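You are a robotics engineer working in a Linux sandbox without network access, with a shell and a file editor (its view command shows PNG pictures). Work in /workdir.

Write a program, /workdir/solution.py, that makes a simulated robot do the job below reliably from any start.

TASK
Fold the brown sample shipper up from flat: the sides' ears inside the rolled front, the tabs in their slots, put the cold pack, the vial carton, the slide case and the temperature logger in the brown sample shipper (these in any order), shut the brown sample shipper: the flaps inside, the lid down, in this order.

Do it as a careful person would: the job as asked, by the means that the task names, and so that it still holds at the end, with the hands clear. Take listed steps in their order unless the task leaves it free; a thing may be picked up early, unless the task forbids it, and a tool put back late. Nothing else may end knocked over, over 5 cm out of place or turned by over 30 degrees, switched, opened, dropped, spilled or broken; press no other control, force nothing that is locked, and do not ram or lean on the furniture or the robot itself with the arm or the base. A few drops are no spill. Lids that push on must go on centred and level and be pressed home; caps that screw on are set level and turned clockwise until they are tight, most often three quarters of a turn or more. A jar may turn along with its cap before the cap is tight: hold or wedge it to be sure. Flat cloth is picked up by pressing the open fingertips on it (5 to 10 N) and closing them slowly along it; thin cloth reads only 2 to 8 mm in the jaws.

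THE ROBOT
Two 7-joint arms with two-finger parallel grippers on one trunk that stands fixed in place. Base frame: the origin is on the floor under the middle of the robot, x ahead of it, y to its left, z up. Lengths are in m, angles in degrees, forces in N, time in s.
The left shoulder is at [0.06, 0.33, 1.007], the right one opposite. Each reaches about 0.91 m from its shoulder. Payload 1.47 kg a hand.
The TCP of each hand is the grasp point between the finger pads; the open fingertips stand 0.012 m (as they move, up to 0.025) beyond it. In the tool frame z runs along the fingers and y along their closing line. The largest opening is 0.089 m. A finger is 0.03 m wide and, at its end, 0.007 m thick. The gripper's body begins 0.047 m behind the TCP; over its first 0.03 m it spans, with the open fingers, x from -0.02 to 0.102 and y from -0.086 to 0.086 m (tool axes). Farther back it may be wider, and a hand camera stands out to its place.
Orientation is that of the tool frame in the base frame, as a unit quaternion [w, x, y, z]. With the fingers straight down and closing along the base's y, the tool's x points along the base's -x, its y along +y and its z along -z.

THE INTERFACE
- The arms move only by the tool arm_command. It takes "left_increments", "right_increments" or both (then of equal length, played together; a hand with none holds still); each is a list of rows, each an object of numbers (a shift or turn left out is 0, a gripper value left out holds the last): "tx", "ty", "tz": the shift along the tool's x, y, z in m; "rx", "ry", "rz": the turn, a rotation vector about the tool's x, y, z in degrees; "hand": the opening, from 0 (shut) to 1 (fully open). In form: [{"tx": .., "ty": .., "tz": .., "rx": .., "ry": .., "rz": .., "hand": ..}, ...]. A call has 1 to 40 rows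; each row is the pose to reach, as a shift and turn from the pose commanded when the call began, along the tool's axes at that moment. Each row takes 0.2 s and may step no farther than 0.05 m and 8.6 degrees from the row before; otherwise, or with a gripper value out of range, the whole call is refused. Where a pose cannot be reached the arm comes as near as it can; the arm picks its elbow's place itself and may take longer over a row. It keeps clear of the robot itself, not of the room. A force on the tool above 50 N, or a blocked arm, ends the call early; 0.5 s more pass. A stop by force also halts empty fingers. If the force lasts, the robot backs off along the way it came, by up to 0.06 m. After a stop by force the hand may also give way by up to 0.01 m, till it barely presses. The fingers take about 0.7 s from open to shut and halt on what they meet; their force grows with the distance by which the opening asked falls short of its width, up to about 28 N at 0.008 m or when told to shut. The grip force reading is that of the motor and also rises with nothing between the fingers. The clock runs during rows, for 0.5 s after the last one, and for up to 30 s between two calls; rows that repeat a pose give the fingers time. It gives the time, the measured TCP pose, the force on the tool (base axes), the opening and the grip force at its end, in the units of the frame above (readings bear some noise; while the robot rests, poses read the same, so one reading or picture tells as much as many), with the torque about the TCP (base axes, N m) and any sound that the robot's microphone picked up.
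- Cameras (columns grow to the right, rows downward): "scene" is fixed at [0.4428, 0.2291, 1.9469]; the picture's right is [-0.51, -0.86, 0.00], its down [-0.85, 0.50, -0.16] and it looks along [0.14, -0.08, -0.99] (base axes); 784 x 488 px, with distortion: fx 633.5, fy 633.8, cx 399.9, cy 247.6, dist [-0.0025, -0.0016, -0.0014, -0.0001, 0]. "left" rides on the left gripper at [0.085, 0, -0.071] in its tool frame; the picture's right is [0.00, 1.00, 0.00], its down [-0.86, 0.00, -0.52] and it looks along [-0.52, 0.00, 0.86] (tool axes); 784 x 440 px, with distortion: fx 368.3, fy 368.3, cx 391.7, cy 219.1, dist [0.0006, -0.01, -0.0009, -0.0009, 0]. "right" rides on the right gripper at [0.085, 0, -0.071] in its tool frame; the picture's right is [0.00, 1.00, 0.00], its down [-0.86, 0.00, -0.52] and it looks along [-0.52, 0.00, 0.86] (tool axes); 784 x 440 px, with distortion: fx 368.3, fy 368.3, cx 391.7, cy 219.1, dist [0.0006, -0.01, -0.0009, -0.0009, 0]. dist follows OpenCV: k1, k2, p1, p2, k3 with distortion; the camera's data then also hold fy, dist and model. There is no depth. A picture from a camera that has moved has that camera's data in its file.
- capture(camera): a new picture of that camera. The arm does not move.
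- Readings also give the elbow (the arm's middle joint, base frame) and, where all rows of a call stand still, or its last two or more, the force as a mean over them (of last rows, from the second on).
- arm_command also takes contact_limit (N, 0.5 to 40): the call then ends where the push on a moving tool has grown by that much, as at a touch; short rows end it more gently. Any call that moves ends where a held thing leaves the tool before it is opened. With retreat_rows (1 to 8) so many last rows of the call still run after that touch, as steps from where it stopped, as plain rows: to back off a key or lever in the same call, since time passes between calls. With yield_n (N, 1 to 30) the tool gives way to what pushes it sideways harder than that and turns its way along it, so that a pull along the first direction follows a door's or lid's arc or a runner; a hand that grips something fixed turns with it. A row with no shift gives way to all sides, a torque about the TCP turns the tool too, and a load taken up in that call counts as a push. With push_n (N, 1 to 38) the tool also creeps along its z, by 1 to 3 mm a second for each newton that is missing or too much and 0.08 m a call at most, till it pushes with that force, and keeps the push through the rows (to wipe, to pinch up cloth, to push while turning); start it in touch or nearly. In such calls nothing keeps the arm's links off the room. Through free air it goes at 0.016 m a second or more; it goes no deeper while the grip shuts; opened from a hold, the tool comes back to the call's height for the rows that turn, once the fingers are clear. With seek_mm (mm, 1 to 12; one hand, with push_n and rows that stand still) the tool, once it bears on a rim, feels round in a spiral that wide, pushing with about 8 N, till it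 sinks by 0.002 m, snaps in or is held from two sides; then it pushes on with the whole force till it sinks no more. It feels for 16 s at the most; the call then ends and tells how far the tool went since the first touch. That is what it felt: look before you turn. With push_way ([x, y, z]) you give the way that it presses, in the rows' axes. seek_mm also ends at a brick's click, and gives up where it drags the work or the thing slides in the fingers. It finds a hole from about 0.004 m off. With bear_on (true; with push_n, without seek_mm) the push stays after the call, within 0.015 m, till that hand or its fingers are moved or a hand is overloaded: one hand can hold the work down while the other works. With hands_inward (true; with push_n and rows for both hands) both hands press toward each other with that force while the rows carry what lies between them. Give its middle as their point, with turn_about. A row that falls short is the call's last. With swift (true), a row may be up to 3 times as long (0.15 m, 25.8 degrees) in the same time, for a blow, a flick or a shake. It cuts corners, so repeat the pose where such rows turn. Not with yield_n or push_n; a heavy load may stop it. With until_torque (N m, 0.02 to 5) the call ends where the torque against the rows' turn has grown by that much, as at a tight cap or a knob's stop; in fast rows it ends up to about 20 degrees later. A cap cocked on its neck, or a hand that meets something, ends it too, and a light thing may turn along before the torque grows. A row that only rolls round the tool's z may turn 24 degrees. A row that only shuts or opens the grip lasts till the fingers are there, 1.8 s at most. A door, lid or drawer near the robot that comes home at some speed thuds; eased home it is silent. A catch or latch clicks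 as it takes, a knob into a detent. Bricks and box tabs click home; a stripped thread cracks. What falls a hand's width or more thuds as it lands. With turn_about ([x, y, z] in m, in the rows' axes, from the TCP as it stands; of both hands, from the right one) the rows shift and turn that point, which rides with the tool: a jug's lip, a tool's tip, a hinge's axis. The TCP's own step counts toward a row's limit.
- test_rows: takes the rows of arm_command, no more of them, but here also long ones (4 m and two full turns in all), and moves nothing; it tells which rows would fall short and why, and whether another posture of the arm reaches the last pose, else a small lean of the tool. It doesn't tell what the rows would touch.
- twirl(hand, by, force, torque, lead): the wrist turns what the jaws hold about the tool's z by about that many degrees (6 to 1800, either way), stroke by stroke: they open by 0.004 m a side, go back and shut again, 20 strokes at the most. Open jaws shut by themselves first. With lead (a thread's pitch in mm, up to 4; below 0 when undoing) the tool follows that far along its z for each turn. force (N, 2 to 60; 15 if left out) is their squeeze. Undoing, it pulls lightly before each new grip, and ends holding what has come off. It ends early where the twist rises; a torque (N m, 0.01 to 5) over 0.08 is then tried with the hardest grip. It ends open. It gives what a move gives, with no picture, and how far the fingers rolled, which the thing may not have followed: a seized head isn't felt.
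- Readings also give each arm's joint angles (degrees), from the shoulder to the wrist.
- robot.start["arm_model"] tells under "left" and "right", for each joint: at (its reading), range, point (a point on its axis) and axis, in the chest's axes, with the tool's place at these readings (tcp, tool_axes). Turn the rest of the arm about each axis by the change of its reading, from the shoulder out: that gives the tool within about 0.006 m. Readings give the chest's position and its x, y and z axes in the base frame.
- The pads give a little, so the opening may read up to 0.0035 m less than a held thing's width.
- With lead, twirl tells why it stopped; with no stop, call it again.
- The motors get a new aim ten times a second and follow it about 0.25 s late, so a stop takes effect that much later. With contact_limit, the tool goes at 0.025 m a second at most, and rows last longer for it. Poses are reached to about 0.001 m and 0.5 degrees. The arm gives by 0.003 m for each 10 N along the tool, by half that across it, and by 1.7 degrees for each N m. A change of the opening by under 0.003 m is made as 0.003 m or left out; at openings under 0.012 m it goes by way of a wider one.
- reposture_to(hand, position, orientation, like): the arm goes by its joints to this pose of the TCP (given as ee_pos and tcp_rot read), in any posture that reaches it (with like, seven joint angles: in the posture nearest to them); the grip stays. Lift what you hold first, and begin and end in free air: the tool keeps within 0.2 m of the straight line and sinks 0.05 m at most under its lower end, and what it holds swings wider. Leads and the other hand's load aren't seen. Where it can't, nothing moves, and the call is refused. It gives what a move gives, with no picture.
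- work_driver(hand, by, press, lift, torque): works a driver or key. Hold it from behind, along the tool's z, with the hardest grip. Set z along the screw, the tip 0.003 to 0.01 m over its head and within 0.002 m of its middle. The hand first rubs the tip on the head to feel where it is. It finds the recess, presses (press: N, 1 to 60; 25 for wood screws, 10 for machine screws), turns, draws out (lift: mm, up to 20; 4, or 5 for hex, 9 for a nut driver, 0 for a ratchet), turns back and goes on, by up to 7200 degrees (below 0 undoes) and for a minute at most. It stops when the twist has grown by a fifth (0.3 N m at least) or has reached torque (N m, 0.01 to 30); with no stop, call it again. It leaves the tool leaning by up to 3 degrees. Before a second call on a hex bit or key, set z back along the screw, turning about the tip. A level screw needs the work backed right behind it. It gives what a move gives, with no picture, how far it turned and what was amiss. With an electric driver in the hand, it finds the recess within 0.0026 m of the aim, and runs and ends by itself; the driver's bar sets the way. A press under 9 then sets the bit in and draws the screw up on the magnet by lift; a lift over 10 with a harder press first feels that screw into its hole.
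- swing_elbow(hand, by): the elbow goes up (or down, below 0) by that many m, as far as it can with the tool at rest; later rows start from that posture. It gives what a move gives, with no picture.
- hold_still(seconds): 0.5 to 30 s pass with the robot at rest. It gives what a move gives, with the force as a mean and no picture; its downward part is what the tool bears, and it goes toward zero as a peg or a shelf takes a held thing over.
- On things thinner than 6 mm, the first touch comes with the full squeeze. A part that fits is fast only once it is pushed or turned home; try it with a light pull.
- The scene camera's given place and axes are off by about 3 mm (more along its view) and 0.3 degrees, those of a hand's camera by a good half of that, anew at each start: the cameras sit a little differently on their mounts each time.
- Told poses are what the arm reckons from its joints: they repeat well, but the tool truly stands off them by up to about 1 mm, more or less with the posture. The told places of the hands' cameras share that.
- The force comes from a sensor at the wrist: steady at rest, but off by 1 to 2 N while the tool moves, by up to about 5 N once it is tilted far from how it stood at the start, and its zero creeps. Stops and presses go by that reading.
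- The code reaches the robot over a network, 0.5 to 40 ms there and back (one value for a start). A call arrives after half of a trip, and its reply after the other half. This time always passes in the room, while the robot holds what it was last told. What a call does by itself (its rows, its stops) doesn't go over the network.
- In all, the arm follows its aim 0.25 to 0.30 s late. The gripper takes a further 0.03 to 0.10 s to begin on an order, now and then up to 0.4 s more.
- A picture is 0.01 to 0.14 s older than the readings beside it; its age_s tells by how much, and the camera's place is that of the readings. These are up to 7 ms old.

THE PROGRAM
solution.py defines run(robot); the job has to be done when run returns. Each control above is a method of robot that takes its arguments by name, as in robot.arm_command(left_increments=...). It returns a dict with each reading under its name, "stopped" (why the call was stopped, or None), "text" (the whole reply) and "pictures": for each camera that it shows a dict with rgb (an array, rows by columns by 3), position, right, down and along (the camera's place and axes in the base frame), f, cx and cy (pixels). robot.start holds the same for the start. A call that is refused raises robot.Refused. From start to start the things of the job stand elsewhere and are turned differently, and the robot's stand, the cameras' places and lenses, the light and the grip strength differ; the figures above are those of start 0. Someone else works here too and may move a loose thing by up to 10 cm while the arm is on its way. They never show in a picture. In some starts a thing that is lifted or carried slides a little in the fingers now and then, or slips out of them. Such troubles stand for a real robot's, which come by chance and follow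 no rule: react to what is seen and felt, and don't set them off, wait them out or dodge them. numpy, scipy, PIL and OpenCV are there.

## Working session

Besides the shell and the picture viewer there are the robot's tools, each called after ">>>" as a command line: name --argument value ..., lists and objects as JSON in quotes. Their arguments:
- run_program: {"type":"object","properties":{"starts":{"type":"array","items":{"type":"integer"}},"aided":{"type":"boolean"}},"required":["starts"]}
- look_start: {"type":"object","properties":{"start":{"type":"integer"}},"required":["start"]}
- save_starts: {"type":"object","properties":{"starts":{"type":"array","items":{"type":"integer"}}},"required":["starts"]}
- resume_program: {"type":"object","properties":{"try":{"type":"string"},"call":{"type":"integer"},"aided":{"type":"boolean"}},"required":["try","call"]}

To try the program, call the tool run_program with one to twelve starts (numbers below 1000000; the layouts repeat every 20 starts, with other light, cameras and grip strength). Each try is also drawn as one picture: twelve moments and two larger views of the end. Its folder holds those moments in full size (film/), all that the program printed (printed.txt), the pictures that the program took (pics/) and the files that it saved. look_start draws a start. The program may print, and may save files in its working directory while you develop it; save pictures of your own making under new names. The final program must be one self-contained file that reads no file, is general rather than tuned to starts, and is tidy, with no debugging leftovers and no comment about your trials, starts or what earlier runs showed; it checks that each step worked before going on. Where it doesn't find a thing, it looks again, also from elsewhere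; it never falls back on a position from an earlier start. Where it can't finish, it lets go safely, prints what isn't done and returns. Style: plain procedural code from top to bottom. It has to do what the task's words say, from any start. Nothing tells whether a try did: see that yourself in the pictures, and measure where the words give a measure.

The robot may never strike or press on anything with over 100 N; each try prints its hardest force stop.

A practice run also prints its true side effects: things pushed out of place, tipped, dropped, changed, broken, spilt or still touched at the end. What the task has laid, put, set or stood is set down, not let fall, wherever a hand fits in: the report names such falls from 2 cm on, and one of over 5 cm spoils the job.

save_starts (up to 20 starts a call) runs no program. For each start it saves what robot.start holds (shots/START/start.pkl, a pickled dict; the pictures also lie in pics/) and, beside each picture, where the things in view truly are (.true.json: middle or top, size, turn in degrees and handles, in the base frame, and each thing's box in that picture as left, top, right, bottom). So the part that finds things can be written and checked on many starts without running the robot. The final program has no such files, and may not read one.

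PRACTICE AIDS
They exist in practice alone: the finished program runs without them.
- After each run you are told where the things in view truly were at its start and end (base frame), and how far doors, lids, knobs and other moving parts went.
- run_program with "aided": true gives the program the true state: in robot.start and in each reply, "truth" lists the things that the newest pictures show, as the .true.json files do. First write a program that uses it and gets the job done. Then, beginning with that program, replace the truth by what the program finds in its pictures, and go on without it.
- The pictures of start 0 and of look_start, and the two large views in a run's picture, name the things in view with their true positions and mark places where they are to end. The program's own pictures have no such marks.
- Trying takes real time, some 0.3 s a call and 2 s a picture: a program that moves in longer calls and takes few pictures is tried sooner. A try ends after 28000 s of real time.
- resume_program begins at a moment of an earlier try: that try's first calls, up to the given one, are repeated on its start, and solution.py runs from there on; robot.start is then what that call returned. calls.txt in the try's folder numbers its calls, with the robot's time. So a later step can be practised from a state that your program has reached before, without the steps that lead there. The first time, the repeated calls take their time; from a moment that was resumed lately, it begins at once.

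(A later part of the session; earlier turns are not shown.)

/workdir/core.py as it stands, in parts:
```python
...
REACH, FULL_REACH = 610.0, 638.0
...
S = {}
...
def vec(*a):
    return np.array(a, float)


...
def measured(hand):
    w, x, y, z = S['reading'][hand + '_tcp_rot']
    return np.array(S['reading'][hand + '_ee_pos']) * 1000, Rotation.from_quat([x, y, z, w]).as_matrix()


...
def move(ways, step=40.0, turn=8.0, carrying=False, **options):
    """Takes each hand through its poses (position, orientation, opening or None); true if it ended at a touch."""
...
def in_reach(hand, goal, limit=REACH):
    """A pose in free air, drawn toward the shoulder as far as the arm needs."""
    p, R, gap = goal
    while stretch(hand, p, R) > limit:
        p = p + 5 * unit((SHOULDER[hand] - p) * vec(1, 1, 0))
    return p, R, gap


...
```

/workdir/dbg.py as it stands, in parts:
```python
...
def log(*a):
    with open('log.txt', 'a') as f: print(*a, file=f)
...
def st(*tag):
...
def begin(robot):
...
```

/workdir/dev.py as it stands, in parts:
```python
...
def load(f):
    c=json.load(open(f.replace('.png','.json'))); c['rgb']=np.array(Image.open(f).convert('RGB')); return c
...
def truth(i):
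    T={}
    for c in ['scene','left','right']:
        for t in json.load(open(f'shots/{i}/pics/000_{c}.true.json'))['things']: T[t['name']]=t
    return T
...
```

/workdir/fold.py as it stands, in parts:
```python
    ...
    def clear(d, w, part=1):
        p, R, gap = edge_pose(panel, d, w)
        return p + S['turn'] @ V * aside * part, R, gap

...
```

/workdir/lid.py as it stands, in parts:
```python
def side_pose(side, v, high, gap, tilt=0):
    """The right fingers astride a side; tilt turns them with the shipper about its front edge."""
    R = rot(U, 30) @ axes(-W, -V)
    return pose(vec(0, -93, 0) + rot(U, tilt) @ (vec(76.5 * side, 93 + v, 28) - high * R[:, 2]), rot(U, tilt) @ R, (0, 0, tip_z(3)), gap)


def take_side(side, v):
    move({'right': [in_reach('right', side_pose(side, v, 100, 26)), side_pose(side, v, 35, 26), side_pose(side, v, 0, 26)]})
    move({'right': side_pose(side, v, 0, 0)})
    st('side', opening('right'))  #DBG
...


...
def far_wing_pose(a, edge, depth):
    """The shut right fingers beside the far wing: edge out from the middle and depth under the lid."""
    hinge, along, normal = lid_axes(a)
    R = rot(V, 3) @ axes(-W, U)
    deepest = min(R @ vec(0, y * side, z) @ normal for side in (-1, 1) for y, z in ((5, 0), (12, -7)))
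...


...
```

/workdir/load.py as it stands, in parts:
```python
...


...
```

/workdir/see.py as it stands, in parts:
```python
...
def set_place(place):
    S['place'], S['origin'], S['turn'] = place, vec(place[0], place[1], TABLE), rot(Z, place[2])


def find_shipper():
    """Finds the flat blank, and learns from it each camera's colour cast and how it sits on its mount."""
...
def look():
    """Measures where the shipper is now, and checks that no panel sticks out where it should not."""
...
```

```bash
            push = (force(hand) - zero) @ out
            st('lift', round(edge_place(hand, panel)[1], 1))  #DBG
            if push < 3:
                break
            edge, high = edge_place(hand, panel)
            edge += width - np.sqrt(width ** 2 - (high - floor) ** 2)
            if high - floor > panel['rise']:
                wait(1.5)
                break
        if met:
            panel['hinge'] = panel['hinge'] + out * (edge - width)
        move({hand: edge_pose(panel, start + 3, 25 if met else 3), holder: shifted(holder, out * -0.6 * braced)})
        if push >= 3 or not met:
            return


def crease(hand, panel, angle, dwell, aside=0):
    """Raises a flat panel by its edge and folds it over by angle, while the other hand holds the card."""
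    width, start = panel['width'], panel['start']

    def arc(a):
        s, c, push = sind(a), cosd(a), np.interp(a, [20, 60], [6, 3])
        if a <= 90:
            d, w = width * c + 1.5 * s - push, 1.5 + width * s - 1.5 * c - np.interp(a, [50, 85], [7, 10])
        else:
            d, w = (width - 9) * c + (1.5 - push) * s, 1.5 + (width - 9) * s - (1.5 - push) * c
        return clear(d, w, np.interp(a, [45, 90], [0, 1]))

    def clear(d, w, part=1):
        p, R, gap = edge_pose(panel, d, w)
        return p + S['turn'] @ V * aside * part, R, gap

    move({hand: in_reach(hand, edge_pose(panel, start + 1, 70))})
    for attempt in range(3):
        lift_edge(hand, panel)
        move({hand: edge_pose(panel, start + 2, max(panel['floor'], 0) + 1)})
        st('free')  #DBG
        zero = force(hand)
        move({hand: arc(10)}, step=4)
        move({hand: [arc(a) for a in (18, 27, 36, 45)]})
        st('45', S['reading'][hand + '_elbow'])  #DBG
        borne = np.linalg.norm(force(hand) - zero)
        move({hand: [arc(a) for a in np.linspace(45, angle, 11)[1:]]})
        st('max', np.array(edge_place(hand, panel)))  #DBG
        borne = max(borne, np.linalg.norm(force(hand) - zero))
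        if dwell:
            wait(dwell)
        back = start - width / 2 - 4
        move({hand: [arc(a) for a in (120, 95) if a < angle] + [clear(back, width + 2), in_reach(hand, clear(back, 95))]})
        st('rest')  #DBG
        if borne > 1.8:
            return
    raise Trouble('a panel does not come up')


def bend_ear(hand, su, sv):
    """Swings an ear of a raised side in and far past its place, so that it rests square."""
    name = '%s %s ear' % ('near' if su < 0 else 'far', 'front' if sv < 0 else 'back')
    if bent(name):
        return
    up, inward, along = vec(su * sind(12), 0, cosd(12)), vec(-su * cosd(12), 0, sind(12)), sv * V
    root = vec(su * 76.5, sv * 88.3, 1.5) + 13 * up
    R = axes(-W, along)
    R = lean_for_reach(hand, [root + vec(su * u, sv * v, 30) for u, v in ((30, 35), (-30, 25), (-45, -15), (-20, -40))], R, toward_shoulder(hand, root)) @ R
    outline = np.array([(x, y * side, z) for x in (-15, 15) for side in (-1, 1) for y, z in ((5, 0), (12, -7), (13, -18))]) @ R.T

    def arc(a, r=33, high=0):
        normal = inward * cosd(a) - along * sind(a)
        return pose(root + r * (along * cosd(a) + inward * sind(a)) - normal * (1.5 + max(outline @ normal)) + W * (high + max(0, -5 - min(outline[:, 2]))), R, TIP, 0)

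    S['folds'][name] = (0, 50, 105)
    move({hand: [in_reach(hand, arc(-20, 38, 80)), arc(-20, 38, 45), arc(-20, 38, 4)]})
    move({hand: [arc(a) for a in (0, 20, 40, 60, 80, 100, 115, 130, 145, 157, 168)]})
    st('ear')  #DBG
    wait(3)
    move({hand: [arc(140), arc(110), arc(75), arc(65, 38), arc(65, 38, 70)]})
    st('ear rest')  #DBG
    S['folds'][name] = (80, 105)


def bent(name):
    return min(S['folds'].get(name, (0,))) > 0


def raise_panel(name, rests, *how):
    """Creases a panel that is still flat, and notes between which angles it then rests."""
    if not bent(name):
        S['folds'][name] = (0, rests[1] / 2, rests[1])
        crease(*how)
        S['folds'][name] = rests


def raise_far_side():
    lifter, sv = ('left', 1) if S['place'][2] > -10 else ('right', -1)
    hold(OTHER[lifter], -30, 20 if sv > 0 else 62, -sv * V, 40, 27)
    air(lifter, ((110, 42 + 160 * sv, 130), -U))
    raise_panel('far side', (62, 90), lifter, flat_panel(76.5, 42, U, 44.5, rot(U, -30 * sv) @ axes(-W, -U)), 142, 4, 25 * sv)
    air(lifter, ((110, 42 + 180 * sv, 130), -U))
    let_go(OTHER[lifter], 70)


def raise_near_side():
    hold('right', 25, -40, -V, 40, 27)
    air('left', ((-130, 200, 130), -U))
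    raise_panel('near side', (62, 90), 'left', flat_panel(-76.5, -35, -U, 44.5), 142, 4, 30)
    air('left', ((-100, 190, 130), -U), ((-100, 190, 130), V))
    look()
    bend_ear('left', -1, 1)
    bend_ear('left', 1, 1)
    air('left', ((0, 170, 170), V))
    let_go('right', 100)


def slant_for(point):
    """The least lean toward the robot, about the shipper's length, with which the right hand reaches a point."""
    return next((a for a in range(0, 30, 2) if stretch('right', *pose(point, rot(V, -a) @ axes(-W, U))[:2]) < FULL_REACH - 5), 30)


def free_spot(places):
    """Where along the inner wall's edge the items leave most room for the finger."""
    def room(u):
        return min(10, clearance(placed(grid((u - 13, u, u + 13), (-188, -200, -213, -226), 0), S['place']), places)) - 0.02 * abs(u)

    return max((0, -15, 15, -32, 32, -42, 42, -52, 52, -69, 69), key=room)


def curl_front():
    """Bends the front ears in, then creases the inner wall and the front wall so that both keep a bend."""
    u = free_spot(find_items())
    air('right', ((40, -200, 160), -V))
    hold('left', 0, 35, V, 30, 27)
    bend_ear('right', 1, -1)
    air('right', ((0, -170, 130), -V))
    bend_ear('right', -1, -1)
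    R = rot(V, -slant_for((u, -100, 65))) @ axes(-W, -V)
    inner = flat_panel(u, -143.3, -V, 44.7 if 20 < abs(u) < 62 else 42.2, R, rise=29)
    S['folds'] |= {'roof': (0, 12), 'front': (0, 6)}
    raise_panel('inner', (50, 85), 'right', inner, 135, 1)
    raise_panel('front', (28, 62), 'right', flat_panel(u, inner['hinge'][1] + 51.8, -V, 53.3, R, rise=26, gap=30), 80, 3)
    let_go('left', 110)


def chain(a, b, c, s):
    """The point (v, w) on the inner wall's outside, s from its crease, at these angles of the front's creases."""
    v = -91.5 - 45 * cosd(a) - 6.8 * cosd(a + b) - s * cosd(a + b + c) - 1.5 * sind(a + b + c)
    w = 1.5 + 45 * sind(a) + 6.8 * sind(a + b) + s * sind(a + b + c) - 1.5 * cosd(a + b + c)
    return v, w


def square_sides():
    """Draws both sides upright with the left fingers on the back ears, and holds the shipper down by them."""
    R = axes(-W, V)

    def tips(w, gap):
        return pose((0, 87, w), R, (0, 0, tip_z(gap)), gap)

    move({'left': [tips(110, 89), tips(57, 89)]})
    zero = force('left')
    for w, gap in ((50, 89), (47, 82), (44, 75), (41, 69), (38, 63)):
        move({'left': tips(w, gap)})
        st('sq', w, opening('left'))  #DBG
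    press('left', 12, zero)
    st('sq')  #DBG


def roll_front(slant):
    """Stands the front wall up, rolls the inner wall over the ears and pinches it against the front wall."""
    def finger(v, w, lean, gap):
        return pose((0, v, w), rot(U, lean) @ rot(V, -slant) @ axes(-W, U), (-15 if slant else 0, -gap / 2, tip_z(gap)), gap)

    move({'right': [in_reach('right', finger(-160, 100, 30, 40)), finger(-148, 50, 30, 40)]})
    S['folds'] |= {'front': (28, 60, 92), 'roof': (0, 45, 90), 'inner': (50, 95, 140)}
    for a, b, c, s, lean in ROLL:
        v, w = chain(a, b, c, s)
        move({'right': finger(v, w, lean, (v + 93.5) / cosd(lean) if a == 90 else 39)}, step=6, turn=4)
        st('roll', a, b, c, opening('right'), S['reading']['right_gripper_force'])  #DBG
        if force('right')[2] > 18:
            raise Trouble('the inner wall jams')
    move({'right': finger(-72, 10, 0, 22)})
    move({'right': finger(-85, 10, 0, 0)})
    st('g', opening('right'), S['reading']['right_gripper_force'])  #DBG


def seat_tabs(slant):
    """Presses on the rolled front with the left hand while the right one works the tabs into their slots."""
    let_go('left', 50)
    air('left', ((-30, 170, 130), V), ((-30, 170, 130), -U))
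    corner = TIP + vec(15, 0, 0)
    for back, aside in ((10, 0), (10, 8), (20, 8), (20, 16), (25, 24)):
        R = rot(U, -back) @ rot(V, -max(30, 28 + slant) - aside) @ axes(-W, -U)
        way = [pose(point, R, corner) for point in ((-75, 0, 120), (-64, -70, 75), (-62, -85.5, 58), (-62, -91, 35))]
        if can_reach('left', way):
            break
    log('lean', back, aside, slant)  #DBG
    move({'left': way[:-1]})
    zero, S['clicks'] = force('left'), 0
    for newtons in (24, 30, 34, 36):
        move({'right': shifted('right', (0, 0, 0), 10)})
        press('left', newtons, zero)
        st('pressed', where('left', corner))  #DBG
        move({'right': shifted('right', (0, 0, 0), 0)})
        st('shut', where('left', corner), opening('right'))  #DBG
        move({'right': shifted('right', (0, 0, 0), 12)})
        st('light', where('left', corner), opening('right'), S['clicks'])  #DBG
        if S['clicks'] >= 2:
            press('left', 38, zero)
            wait(3)
            st('home', where('left', corner))  #DBG
            break
    p, R = measured('left')
    move({'left': (p - 60 * R[:, 2], R, None)})
    move({'right': shifted('right', (0, 0, 0), 36)})
    move({'right': shifted('right', (0, 20, 0), 80)})
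    let_go('right', 100)
    st('up')  #DBG
    if S['clicks'] < 2:
        raise Trouble('the tabs did not click home')


def lock_front():
    if len(S['folds']['front']) > 1:
        slant = slant_for((0, -70, 60))
        square_sides()
        roll_front(slant)
        seat_tabs(slant)
        S['folds'] |= {name: (90,) for name in S['folds']}
E
python3 - <<'E'
s=open('fold.py').read()
s='''

# The way of the rolled front: the angles of its three creases, the finger's place on the inner wall, and its lean.
ROLL = (
    (35, 6, 70, 10, 30), (50, 6, 72, 10, 30), (65, 8, 74, 11, 30), (78, 10, 76, 13, 30), (88, 12, 78, 18, 30),
    (90, 15, 80, 31, 28), (90, 30, 82, 32, 22), (90, 42, 86, 32, 16), (90, 52, 92, 33, 8), (90, 60, 98, 37, 0),
)
'''+s
open('fold.py','w').write(s)
E
cat > load.py <<'E'


def clearance(points, places):
    """How far these points of the base frame stay from the items at these places; below 0 inside one."""
    least = 99
    for name, place in places.items():
        out = np.abs((points.reshape(-1, 3) - (place[0], place[1], 0)) @ rot(Z, place[2]))[:, :2] - np.array(ITEMS[name]['size'][:2]) / 2
        least = min(least, (np.linalg.norm(np.maximum(out, 0), axis=1) + np.minimum(out.max(1), 0)).min())
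    return least


def find_items():
    """The places of the items that are not in the shipper yet."""
    return {name: fit(S['pictures'], name, look_for(name, S['pictures']))[0] for name in ITEMS if name not in S['loaded']}


def close_look(hand, name, near):
    """An item's place in a new picture of the hand's camera."""
    picture, around = take_picture(hand), np.arange(-150, 150, 1.5)
    guess, score = search(picture, name, near[0] + around, near[1] + around, range(0, 180, 6))
    if score < 0.5:
        raise Trouble('the %s is not under the hand' % name)
    place, support = fit([picture], name, guess)
    seen_item(name, place, score, support)  #DBG
    return place


def in_shipper_frame(place):
    return to_box((place[0], place[1], TABLE)), rot(Z, place[2] - S['place'][2]) @ U


def grip_pose(grip, centre, along, high, gap=None):
    """The pose that holds an item between two upright faces, the hand's top leaning away from the camera's side."""
    lean = grip['lean']
    R = rot(np.cross(along, W), lean) @ axes(-W, along)
    point = centre + W * (5 + 15 * abs(sind(lean)) + high) + along * 5 * sind(lean)
    return pose(point, R, (0, 0, tip_z(grip['width'])), gap)


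def wrist_room(hand, R):
    """How many degrees this orientation is from the ends of the wrist's range."""
    yaw = lean_and_yaw(hand, R)[1] * (1 if hand == 'left' else -1)
    return min(yaw, 315 - yaw)


def plan_grip(width, centre, along, goal, steepest):
    """The hand, the least lean and the camera's side at both ends with which an arm reaches an item and its goal."""
    plans = []
    for hand, lean, here, there in product(OTHER, range(-15, steepest + 1, 5), (along, -along), (V, -V)):
        grip = {'hand': hand, 'lean': lean, 'width': width, 'here': here, 'there': there, 'goal': goal}
        ends = [grip_pose(grip, centre, here, 30), grip_pose(grip, goal, there, 55)]
        far = max(stretch(hand, p, R) for p, R, _ in ends)
        if far < FULL_REACH and all(wrist_room(hand, R) > 0 for _, R, _ in ends):
            yaws = [lean_and_yaw(hand, R)[1] for _, R, _ in ends]
            plans.append((abs(lean) + 0.03 * (np.ptp(yaws) + np.abs(yaws).max()) + 4 * (hand == 'left') + 0.3 * max(0, far - REACH), grip))
    return min(plans, key=lambda plan: plan[0])[1] if plans else None


def choose_grip(name, place):
    """A grip that takes an item to its spot, or else one that brings it nearer, to the table before the shipper."""
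    (length, width, _), (centre, along), nearer = ITEMS[name]['size'], in_shipper_frame(place), vec(0, -150, 0)
    grip = plan_grip(width, centre, along, vec(*ITEMS[name]['spot'], 3), 30)
    grip = grip or plan_grip(width, centre, along, nearer, 45) or plan_grip(length, centre, np.cross(W, along), nearer, 45)
    if not grip:
        raise Trouble('the %s is out of reach' % name)
    return grip


def pick_up(name, place):
    for _ in range(3):
        grip = choose_grip(name, place)
        hand, here, width = grip['hand'], grip['here'], grip['width']
        log(name, hand, grip['lean'], grip['goal'])  #DBG
        park(OTHER[hand])
        move({hand: [in_reach(hand, grip_pose(grip, in_shipper_frame(place)[0], here, high, width + 10), FULL_REACH) for high in (110, 60)]})
        before, place = place, close_look(hand, name, place)
        if np.linalg.norm((place - before)[:2]) < 15 and abs(sind(place[2] - before[2])) < 0.25:
            break
    else:
        raise Trouble('the %s does not stay in place' % name)
    centre, along = in_shipper_frame(place)
    here = max((rot(W, turn) @ along for turn in (0, 90, 180, 270)), key=lambda way: way @ here)
    move({hand: grip_pose(grip, centre, here, 24)})
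    if move({hand: grip_pose(grip, centre, here, 0)}, contact_limit=4):
        raise Trouble('the fingers met something on the way to the %s' % name)
    move({hand: grip_pose(grip, centre, here, 0, width - 9)})
    st('grip', opening(hand))  #DBG
    if abs(opening(hand) - width + 1) > 4:
        raise Trouble('the %s is not in the fingers' % name)
    return grip, centre, here


def carry(name, place):
    """Sets an item down at its spot in the shipper, or nearer to it; gives its new place."""
    grip, centre, here = pick_up(name, place)
    hand, goal, there, width = grip['hand'], grip['goal'], grip['there'], grip['width']
    low = [(centre, here, 28), (vec(goal[0], -150, 0), there, 52)] if centre[1] < -170 else [(centre, here, 53)]
    way = [(centre, here, 8)] + low + [(goal, there, 50), (goal, there, 27)]
    move({hand: [in_reach(hand, grip_pose(grip, *point), FULL_REACH) for point in way]}, carrying=True)
    st('over', opening(hand))  #DBG
    if abs(opening(hand) - width + 1) > 4:
        raise Trouble('the %s slipped out of the fingers' % name)
    move({hand: grip_pose(grip, goal, there, -4)}, carrying=True, contact_limit=3)
    st('down', opening(hand), where(hand, vec(0, 0, tip_z(width))))  #DBG
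    move({hand: shifted(hand, (0, 0, 0), width + 6)})
    move({hand: in_reach(hand, grip_pose(grip, goal, there, 70), FULL_REACH)}, step=20)
    return close_look(hand, name, to_base(goal))


def load_next():
    """Puts in the item that leaves the fingers most room."""
    places = find_items()

    def room(name):
        half = ITEMS[name]['size'][1] / 2
        fingers = placed(grid((-15, 0, 15), (-half - 18, -half - 7, half + 7, half + 18), 0), places[name])
        return clearance(fingers, {other: place for other, place in places.items() if other != name})

    name = max(places, key=room)
    place = places[name]
    for _ in range(3):
        place = carry(name, place)
        centre, along = in_shipper_frame(place)
        if np.linalg.norm(centre[:2] - ITEMS[name]['spot']) < 8 and abs(along[0]) < 0.2:
            S['loaded'].append(name)
            return
    raise Trouble('the %s is not at its spot' % name)
E
cat > lid.py <<'E'


def side_pose(side, v, high, gap, tilt=0):
    """The right fingers astride a side; tilt turns them with the shipper about its front edge."""
    R = rot(U, 30) @ axes(-W, -V)
    return pose(vec(0, -93, 0) + rot(U, tilt) @ (vec(76.5 * side, 93 + v, 28) - high * R[:, 2]), rot(U, tilt) @ R, (0, 0, tip_z(3)), gap)


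def take_side(side, v):
    move({'right': [in_reach('right', side_pose(side, v, 100, 26)), side_pose(side, v, 35, 26), side_pose(side, v, 0, 26)]})
    move({'right': side_pose(side, v, 0, 0)})
    st('side', opening('right'))  #DBG
    if not 1 < opening('right') < 6:
        raise Trouble('the side is not in the fingers')


def slide_shipper(most):
    """Draws the shipper to the right by its near side, and square to the robot, where both hands have room."""
    x, y, yaw = S['place']
    if y > -85 or abs(yaw) > 5:
        take_side(-1, 0)
        set_place(vec(x, max(y - most, -100), 0))
        move({'right': side_pose(-1, 0, 0, 0)}, step=15, turn=2)
        move({'right': side_pose(-1, 0, 0, 26)})
        move({'right': in_reach('right', side_pose(-1, 0, 70, 26))})
        st('slid')  #DBG


def crease_near_wing():
    hold('right', 25, 215, -V, 40, 29)
    air('left', ((-130, 260, 200), -U))
    raise_panel('near wing', (30, 60), 'left', flat_panel(-71.5, 235, -U, 37), 96, 0)
    air('left', ((-50, 330, 130), -U))
    let_go('right', 100)


def crease_far_wing():
    hold('right', -15, 245, -V, 40, 29)
    air('left', ((110, 370, 130), -U))
    raise_panel('far wing', (30, 60), 'left', flat_panel(71.5, 272, U, 37, rot(U, -30) @ axes(-W, -U)), 96, 0)
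    air('left', ((60, 370, 130), -U))
    let_go('right', 100)


def crease_flap():
    hold('right', 0, 195, -V, 40, 29)
    air('left', ((0, 380, 130), V))
    raise_panel('flap', (80, 115), 'left', flat_panel(0, 309.5, V, 36), 170, 5)
    let_go('right', 100)


def lid_axes(a):
    """The lid's hinge, its direction and its outer normal when it has swung by a from flat."""
    wall = min(90, max(0.6 * a, a - 11))
    return vec(0, 91.5 + 45 * cosd(wall), 1.5 + 45 * sind(wall)), vec(0, cosd(a), sind(a)), vec(0, sind(a), -cosd(a))


def lid_pose(a):
    """The shut left fingers behind the lid."""
    hinge, along, normal = lid_axes(a)
    R = rot(U, -42) @ axes(-W, -V)
    if a < 50:
        return pose(hinge + 173 * along + 1.5 * normal, R, TIP + vec(15, 0, -22), 0)
    return pose(hinge + 151 * along + normal * (1.5 + 15 * abs(R[:, 0] @ normal)), R, TIP, 0)


def straddle_pose(a, edge, depth, push=0):
    """One left finger on the lid, the other beside its near wing: edge out from the middle and depth under the lid."""
    hinge, along, normal = lid_axes(a)
    lean = np.degrees(np.arcsin((depth + 1.5) / OPEN))
    R = rot(U, max(-46, a - 180)) @ rot(V, -lean) @ axes(-W, -V)
    point = hinge + 136 * along + (OPEN * cosd(lean) - edge) * U + normal * (1.5 + 15 * abs(R[:, 0] @ normal) - push)
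    return pose(point, R, (0, np.sign(R[0, 1]) * OPEN / 2, tip_z(OPEN)), OPEN)


def far_wing_pose(a, edge, depth):
    """The shut right fingers beside the far wing: edge out from the middle and depth under the lid."""
    hinge, along, normal = lid_axes(a)
    R = rot(V, 3) @ axes(-W, U)
    deepest = min(R @ vec(0, y * side, z) @ normal for side in (-1, 1) for y, z in ((5, 0), (12, -7)))
    return pose(hinge + 122 * along + edge * U - normal * (depth + deepest), R, NOSE, 0)


def raise_lid():
    """Tips the shipper so that the left fingers get under the lid, and swings the lid over till it is half shut."""
    take_side(1, 15)
    R = rot(U, -40) @ axes(-W, -V)
    move({'left': [pose((0, 360, 120), R, TIP, 0), pose((0, 345, 13), R, TIP, 0)]})
    move({'right': side_pose(1, 15, 0, 0, 7)}, step=6, turn=2)
    move({'left': pose((0, 295, 13), R, TIP, 0)}, step=15)
    S['folds'] |= {'back': (0, 45, 90), 'lid': (0, 45, 90)}
    move({'right': side_pose(1, 15, 0, 0), 'left': lid_pose(12)}, step=6, turn=2)
    move({'right': side_pose(1, 15, 0, 16)})
    move({'right': side_pose(1, -45, 0, 16)}, step=20)
    move({'right': side_pose(1, -45, 0, 0)})
    st('regrip')  #DBG
    move({'left': [lid_pose(a) for a in (20, 30, 40, 49, 60, 70, 80, 90, 100)]}, step=20)
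    move({'left': [straddle_pose(105, 110, -1.5), straddle_pose(110, 110, -1.5), straddle_pose(120, 105, 35), straddle_pose(134, 105, 35)]}, step=15)
    st('lid')  #DBG
    wait(3)
    move({'right': side_pose(1, -45, 0, 20)})
    move({'right': side_pose(1, -45, 40, 20)}, step=15)
    move({'right': [in_reach('right', shifted('right', (65, -10, 10), 0)), in_reach('right', far_wing_pose(134, 115, 35), FULL_REACH), far_wing_pose(134, 105, 35)]})
    st('free')  #DBG


def tuck_wings():
    """Squeezes both wings square between the hands and lowers the lid till the sides have caught them."""
    def both(a, edge, depth, squeeze):
        return {'left': straddle_pose(a, edge - 3 - squeeze, depth), 'right': far_wing_pose(a, edge - squeeze, depth)}

    for fold, squeeze in ((46, 0), (57, 0.5), (68, 1), (79, 2), (90, 3)):
        move(both(134, 71.5 + 37 * cosd(fold) + 1.5 * sind(fold), 6 + 37 * sind(fold), squeeze), step=3)
        st('fold', fold)  #DBG
    for squeeze in (6.5, 9, 12):
        move(both(134, 73, 43, squeeze), step=4)
        st('squeeze', squeeze)  #DBG
        zero = force('left')
        for a in (137, 140, 144, 148, 153):
            move(both(a, 73, 43, squeeze), step=8)
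            st('lower', a)  #DBG
            if force('left')[2] - zero[2] > 6:
                break
        else:
            move(both(153, 88, 43, 0), step=5)
            st('off')  #DBG
            move({'right': in_reach('right', shifted('right', (15, 0, 60)))})
            park('right')
            return
    raise Trouble('the wings do not go inside')


def press_lid():
    zero = force('left')
    for a, push in ((158, 0), (163, 0), (168, 0), (172, 0), (176, 0), (180, 0), (180, 3), (180, 6)):
        move({'left': straddle_pose(a, 92, 15, push)}, step=6)
        st('lid', a, push)  #DBG
        if not push and force('left')[2] - zero[2] > 14:
            raise Trouble('the lid does not go down')
    wait(4)
    let_go('left', 100)


def shut_lid():
    raise_lid()
    tuck_wings()
    press_lid()
    S['folds'] |= {name: (90,) for name in S['folds']}
E
cat > main.py <<'E'


def clear_hands():
    """Lets go of what the fingers hold and takes both hands away."""
    for hand in OTHER:
        try:
            p, R = measured(hand)
            if S['reading'][hand + '_gripper_force'] > 5 and opening(hand) > 1:
                move({hand: (p, R, opening(hand) + 12)})
            if p[2] < 1020:
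                move({hand: in_reach(hand, (p - 70 * R[:, 2], R, None), FULL_REACH)}, step=15)
            park(hand)
        except (Trouble, S['robot'].Refused) as trouble:
            print('The %s hand did not get clear: %s.' % (hand, trouble))


def succeeds(step):
    """Does a step and looks at the outcome; after trouble it looks anew and tries again."""
    for attempt in range(3):
        try:
            if attempt and 'place' in S:
                look()
            step()
            park('left', 'right')
            look()
            return True
        except (Trouble, S['robot'].Refused) as trouble:
            print('Trouble: %s.' % trouble)
            log('TROUBLE', trouble, [(k, S['reading'][k]) for k in S['reading'] if 'joint a' in k or 'ee_pos' in k]); st('end')  #DBG
            clear_hands()
    return False


def run(robot):
    S.clear()
    S.update(robot=robot, reading=robot.start, clicks=0, folds={}, loaded=[], table={}, mount={camera: np.zeros(6) for camera in CAMERAS})
    S['aim'] = {hand: measured(hand) for hand in OTHER}
    steps = [
        ('find the blank', find_shipper),
        ('raise the far side', raise_far_side),
        ('raise the near side and bend the back ears in', raise_near_side),
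        ('bend the front ears in and crease the front', curl_front),
        ('roll the front and seat its tabs', lock_front),
        *[('put in item %d' % number, load_next) for number in (1, 2, 3, 4)],
        ('make room for the lid', lambda: slide_shipper(245)),
        ('crease the near wing', crease_near_wing),
        ('crease the far wing', crease_far_wing),
        ('crease the flap', crease_flap),
        ('make room for the hands', lambda: slide_shipper(400)),
        ('tuck the flaps in and shut the lid', shut_lid),
    ]
    first = begin(robot)  #DBG
    for number, (what, step) in enumerate(steps):
        if number < first: continue  #DBG
        mark(number, what)  #DBG
        if not succeeds(step):
            print('Not done: %s.' % '; '.join(what for what, _ in steps[number:]))
            return
    wait(10); look(); st('end')  #DBG
    print('The shipper is folded, loaded and shut.')
E
cat > dbg.py <<'E'
import json, pickle, time
np.set_printoptions(precision=1, suppress=True, linewidth=200)
SHORT = {'left side':'LS','right side':'RS','left front ear':'LFe','right front ear':'RFe','left back ear':'LBe','right back ear':'RBe','front wall':'FW','wall top':'WT','inner wall':'IW','back wall':'BW','lid':'LID','left lid wing':'LW','right lid wing':'RW','lid flap':'FL'}
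TR = {}
RESUME = None
def log(*a):
    with open('log.txt', 'a') as f: print(*a, file=f)
def note(r):
    t = r.get('truth')
    if t:
        for th in (t['things'] if isinstance(t, dict) else t): TR[th['name']] = dict(th, t=S['reading']['t'])
def heard(r, ways, options):
    known = ('stopped', 'text', 't', 'pictures', 'truth', 'chest position', 'chest axes')
    extra = {k: r[k] for k in r if k not in known and not k.startswith(('left_', 'right_')) and 'joints allow' not in k}
    if extra and not all(k.startswith('stopped in row') for k in extra): log('   EXTRA', r['t'], extra)
    if r['stopped'] and ('contact_limit' not in options or 'left the' in r['stopped']): log('   STOP', r['stopped'][:90])
    note(r)
    with open('log.jsonl', 'a') as f:
        f.write(json.dumps({k: r[k] for k in r if k.startswith(('left_', 'right_')) or k == 't'} | {'aim_' + h: [S['aim'][h][0].tolist(), S['aim'][h][1].tolist()] for h in OTHER}) + '\n')
def st(*tag):
    if 'turn' not in S: return
    now = S['reading']['t']
    a = {n[21:]: t for n, t in TR.items() if 'shipper' in n and 'now' in t}
    t = TR.get('brown sample shipper')
    d = (np.round(to_box(np.array(t['centre']) * 1000)), round(t['yaw'] - S['place'][2], 1), t['tilt']) if t else ()
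    old = S.setdefault('shown', {})
    new = {k: round(a[k]['now']) for k in SHORT if k in a and (abs(a[k]['now'] - old.get(k, 0)) > 1.5 or tag == ('end',))}
    old.update(new)
    short = lambda v: '(' + ' '.join('%.0f' % x for x in v) + ')'
    log('%5.1f' % now, *tag, 'L' + short(force('left')), 'R' + short(force('right')), ' '.join('%s=%d%s' % (SHORT[k], new[k], '' if a[k]['t'] >= now - 0.01 else '?') for k in new), *(('|', short(d[0][:2]), d[1], d[2] or '') if d and (np.abs(d[0][:2]).max() > 2.5 or abs(d[1]) > 1.2 or d[2]) else ()))
def seen(tag, support):
    t = TR.get('brown sample shipper')
    log('   %s' % tag, S['place'], 'err', (S['place'] - (t['centre'][0] * 1000, t['centre'][1] * 1000, t['yaw'])) if t else '', 'n', support, [len(e[1]) for e in S['edges']], 'stray', S['strays'], 'call', S['robot'].calls)
def seen_item(name, place, score, support):
    t = TR.get(name); d = ''
    if t: d = place - (t['centre'][0] * 1000, t['centre'][1] * 1000, t['yaw']); d[2] = (d[2] + 90) % 180 - 90; d = (d, t['centre'][2], t['tilt'])
    log('   item', name, in_shipper_frame(place)[0][:2], 'err', d, round(score, 2), support, 'call', S['robot'].calls)
class Counted:
    def __init__(self, robot): self.robot, self.calls, self.start, self.Refused = robot, 0, robot.start, robot.Refused
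    def __getattr__(self, name):
        def call(**k):
            self.calls += 1
            r = getattr(self.robot, name)(**k)
            if name == 'capture': note(r)
            return r
        return call
def mark(number, what):
    log('=====', number, what, S['reading']['t'], 'call', S['robot'].calls)
    with open('state%d.txt' % number, 'w') as f: f.write(repr(pickle.dumps({k: S[k] for k in ('folds', 'loaded', 'table', 'mount', 'place') if k in S} | {'calls': S['robot'].calls})))
def begin(robot):
    S['robot'] = Counted(robot); note(robot.start)
    if not RESUME: return 0
    S.update(pickle.loads(RESUME[1])); S['robot'].calls = S.pop('calls'); set_place(S['place']); look()
    return RESUME[0]
E
cat > build.py <<'E'
import sys, re
src = ''.join(open(f).read() for f in ['core.py', 'see.py', 'fold.py', 'load.py', 'lid.py', 'main.py'])
if sys.argv[1:] == ['final']:
    src = ''.join(l for l in src.splitlines(True) if '#DBG' not in l)
else:
    src += open('dbg.py').read()
    if len(sys.argv) > 2 and sys.argv[1] != 'extra':
        src += '\nRESUME = (%s, %s)\n' % (sys.argv[2], open('runs/%s/state%s.txt' % (sys.argv[1], sys.argv[2])).read())
    if sys.argv[1:2] == ['extra']: src += ''.join(open(f).read() for f in sys.argv[2:])
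open('solution.py', 'w').write(src)
E
sed -i 's/^import re$/import re\nfrom itertools import product/' core.py; python3 build.py; python3 -c "import solution"; python3 -m pyflakes solution.py 2>&1 | head
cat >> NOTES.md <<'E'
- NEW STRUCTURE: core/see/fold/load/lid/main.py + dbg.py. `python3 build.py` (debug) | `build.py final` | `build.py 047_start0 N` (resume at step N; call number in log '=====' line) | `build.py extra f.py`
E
```

```text
python3.13: No module named pyflakes
```

```bash
cd /workdir; grep -h " push " runs/045_start*/log.txt | awk '{print $7}' | sort -n | uniq -c | tr '\n' ';'; python3 - <<'E'
s=open('lid.py').read()
old=s[s.index("def slide_shipper"):s.index("def crease_near_wing")]
s=s.replace(old,'''def slide_shipper(x, y):
    """Draws the shipper by its near side to this place, square to the robot."""
    if np.abs(S['place'] - (x, y, 0)).max() > 8:
        take_side(-1, 0)
        set_place(vec(x, y, 0))
        move({'right': side_pose(-1, 0, 0, 0)}, step=15, turn=2)
        move({'right': side_pose(-1, 0, 0, 26)})
        move({'right': in_reach('right', side_pose(-1, 0, 70, 26))})
        st('slid')  #DBG


def slide_for_creases():
    """The lid's end comes to lie where the base lay, so that the hand has free room around it."""
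    x, y, _ = S['place']
    slide_shipper(x, max(y - 245, -100))


def slide_for_shutting():
    """The far wing comes within reach of the upright right hand."""
    x = S['place'][0]
    slide_shipper(x - np.clip(x - 540, 0, 40), -100 if x < 520 else -160)


''')
s=s.replace("far_wing_pose(134, 115, 35), FULL_REACH), far_wing_pose(134, 105, 35)]","far_wing_pose(134, 118, 35), FULL_REACH), far_wing_pose(134, 105, 35)]")
open('lid.py','w').write(s)
s=open('main.py').read()
s=s.replace("lambda: slide_shipper(245)","slide_for_creases").replace("lambda: slide_shipper(400)","slide_for_shutting").replace("if attempt and 'place' in S:","if attempt and step is not find_shipper:")
open('main.py','w').write(s)
s=open('fold.py').read()
s=s.replace("    S['folds'] |= {'roof': (0, 12), 'front': (0, 6)}\n","    S['folds'] = {'roof': (0, 12), 'front': (0, 6)} | S['folds']\n")
open('fold.py','w').write(s)
E
python3 build.py; python3 - <<'E'
# dry test of the perception part with stored pictures
import glob, json, numpy as np, time, os
os.chdir('/workdir'); import solution as s
from dev import load
class Fake:
    Refused=RuntimeError
    def __init__(self,i):
        self.files=sorted(glob.glob(f'runs/046_start{i}/pics/00[1-9]*.png')); self.files+=self.files[:3]*3
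        d=json.loads(open(f'runs/046_start{i}/log.jsonl').readline()); self.start=d|{'stopped':None,'truth':list(json.load(open(f'runs/046_start{i}/truth.json')).values())}
    def capture(self,camera): return {'pictures':{camera:load(self.files.pop(0))}}
    def reposture_to(self,**k): return self.start
    def arm_command(self,**k): return self.start
for i in (22,24,38):
    r=Fake(i); s.S.clear(); s.S.update(robot=r,reading=r.start,clicks=0,folds={},loaded=[],table={},mount={c:np.zeros(6) for c in s.CAMERAS}); s.S['aim']={h:s.measured(h) for h in s.OTHER}; s.begin(r)
    t=time.time(); s.find_shipper(); t1=time.time(); s.look(); t2=time.time(); s.find_items(); print(t1-t,t2-t1,time.time()-t2)
print(open('log.txt').read()); os.remove('log.txt'); os.remove('log.jsonl')
E
```

```text
      7 -1.1;      3 -0.9;      3 -0.8;      4 -0.7;     10 -0.4;     24 -0.3;      2 -0.1;      5 -0.0;      7 0.0;      2 R(0;      2 0.1;     10 0.2;      3 0.3;2.4436280727386475 0.29845142364501953 8.30006742477417
2.3147401809692383 0.3005540370941162 8.535531044006348
2.5010933876037598 0.3076961040496826 8.984909296035767
search shipper [432.  85.   9.] 0.96
   EXTRA 2.2 {'aim_left': [[310.0, 330.0, 1130.0], [[-0.9659258262890682, -0.25881904510252074, 0.0], [-0.25881904510252074, 0.9659258262890682, 0.0], [0.0, 0.0, -1.0]]], 'aim_right': [[310.0, -330.0, 1130.0], [[-0.9659258262890682, 0.25881904510252074, 0.0], [0.25881904510252074, 0.9659258262890682, 0.0], [0.0, 0.0, -1.0]]]}
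   found [428.7  85.7   8.5] err [ 0.7 -0.3 -0.5] n 386 [356, 280, 112, 312, 137] stray [516, 0, 424, 0, 36] call 8
   look [428.7  85.8   8.5] err [ 0.7 -0.2 -0.5] n 226 [356, 280, 112] stray [552, 0, 468] call 11
search cold pack [ 377. -201.  174.] 0.84
search vial carton [ 468.5 -187.5   90. ] 0.99
search slide case [ 524. -189.   84.] 0.94
search temperature logger [ 582.5 -102.   102. ] 0.81
search shipper [612.  82.  18.] 0.94
   EXTRA 2.2 {'aim_left': [[310.0, 330.0, 1130.0], [[-0.9659258262890682, -0.25881904510252074, 0.0], [-0.25881904510252074, 0.9659258262890682, 0.0], [0.0, 0.0, -1.0]]], 'aim_right': [[310.0, -330.0, 1130.0], [[-0.9659258262890682, 0.25881904510252074, 0.0], [0.25881904510252074, 0.9659258262890682, 0.0], [0.0, 0.0, -1.0]]]}
   found [607.   73.9  18.1] err [-1.   0.9  0.1] n 383 [355, 269, 136, 320, 135] stray [100, 0, 304, 0, 0] call 8
   look [607.   73.9  18.1] err [-1.   0.9  0.1] n 226 [355, 270, 136] stray [100, 0, 304] call 11
search cold pack [ 515.  -223.5  108. ] 0.82
search vial carton [ 600.5 -169.5   78. ] 0.95
search slide case [ 669.5 -238.5   96. ] 0.82
search temperature logger [ 741.5 -184.5  102. ] 0.79
search shipper [372. 163.  12.] 0.73
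   EXTRA 2.0 {'aim_left': [[310.0, 330.0, 1130.0], [[-0.9659258262890682, -0.25881904510252074, 0.0], [-0.25881904510252074, 0.9659258262890682, 0.0], [0.0, 0.0, -1.0]]], 'aim_right': [[310.0, -330.0, 1130.0], [[-0.9659258262890682, 0.25881904510252074, 0.0], [0.25881904510252074, 0.9659258262890682, 0.0], [0.0, 0.0, -1.0]]]}
   found [370.7 162.   11.1] err [-2.3  1.   0.1] n 354 [259, 260, 67, 315, 140] stray [0, 0, 0, 0, 0] call 8
   look [370.6 161.9  11.1] err [-2.4  0.9  0.1] n 199 [259, 260, 67] stray [0, 0, 0] call 11
search cold pack [317.  -85.5  60. ] 0.87
search vial carton [ 402.5 -129.   102. ] 0.99
search slide case [ 474.5 -102.    90. ] 0.93
search temperature logger [ 552.5 -109.5   84. ] 0.88
```

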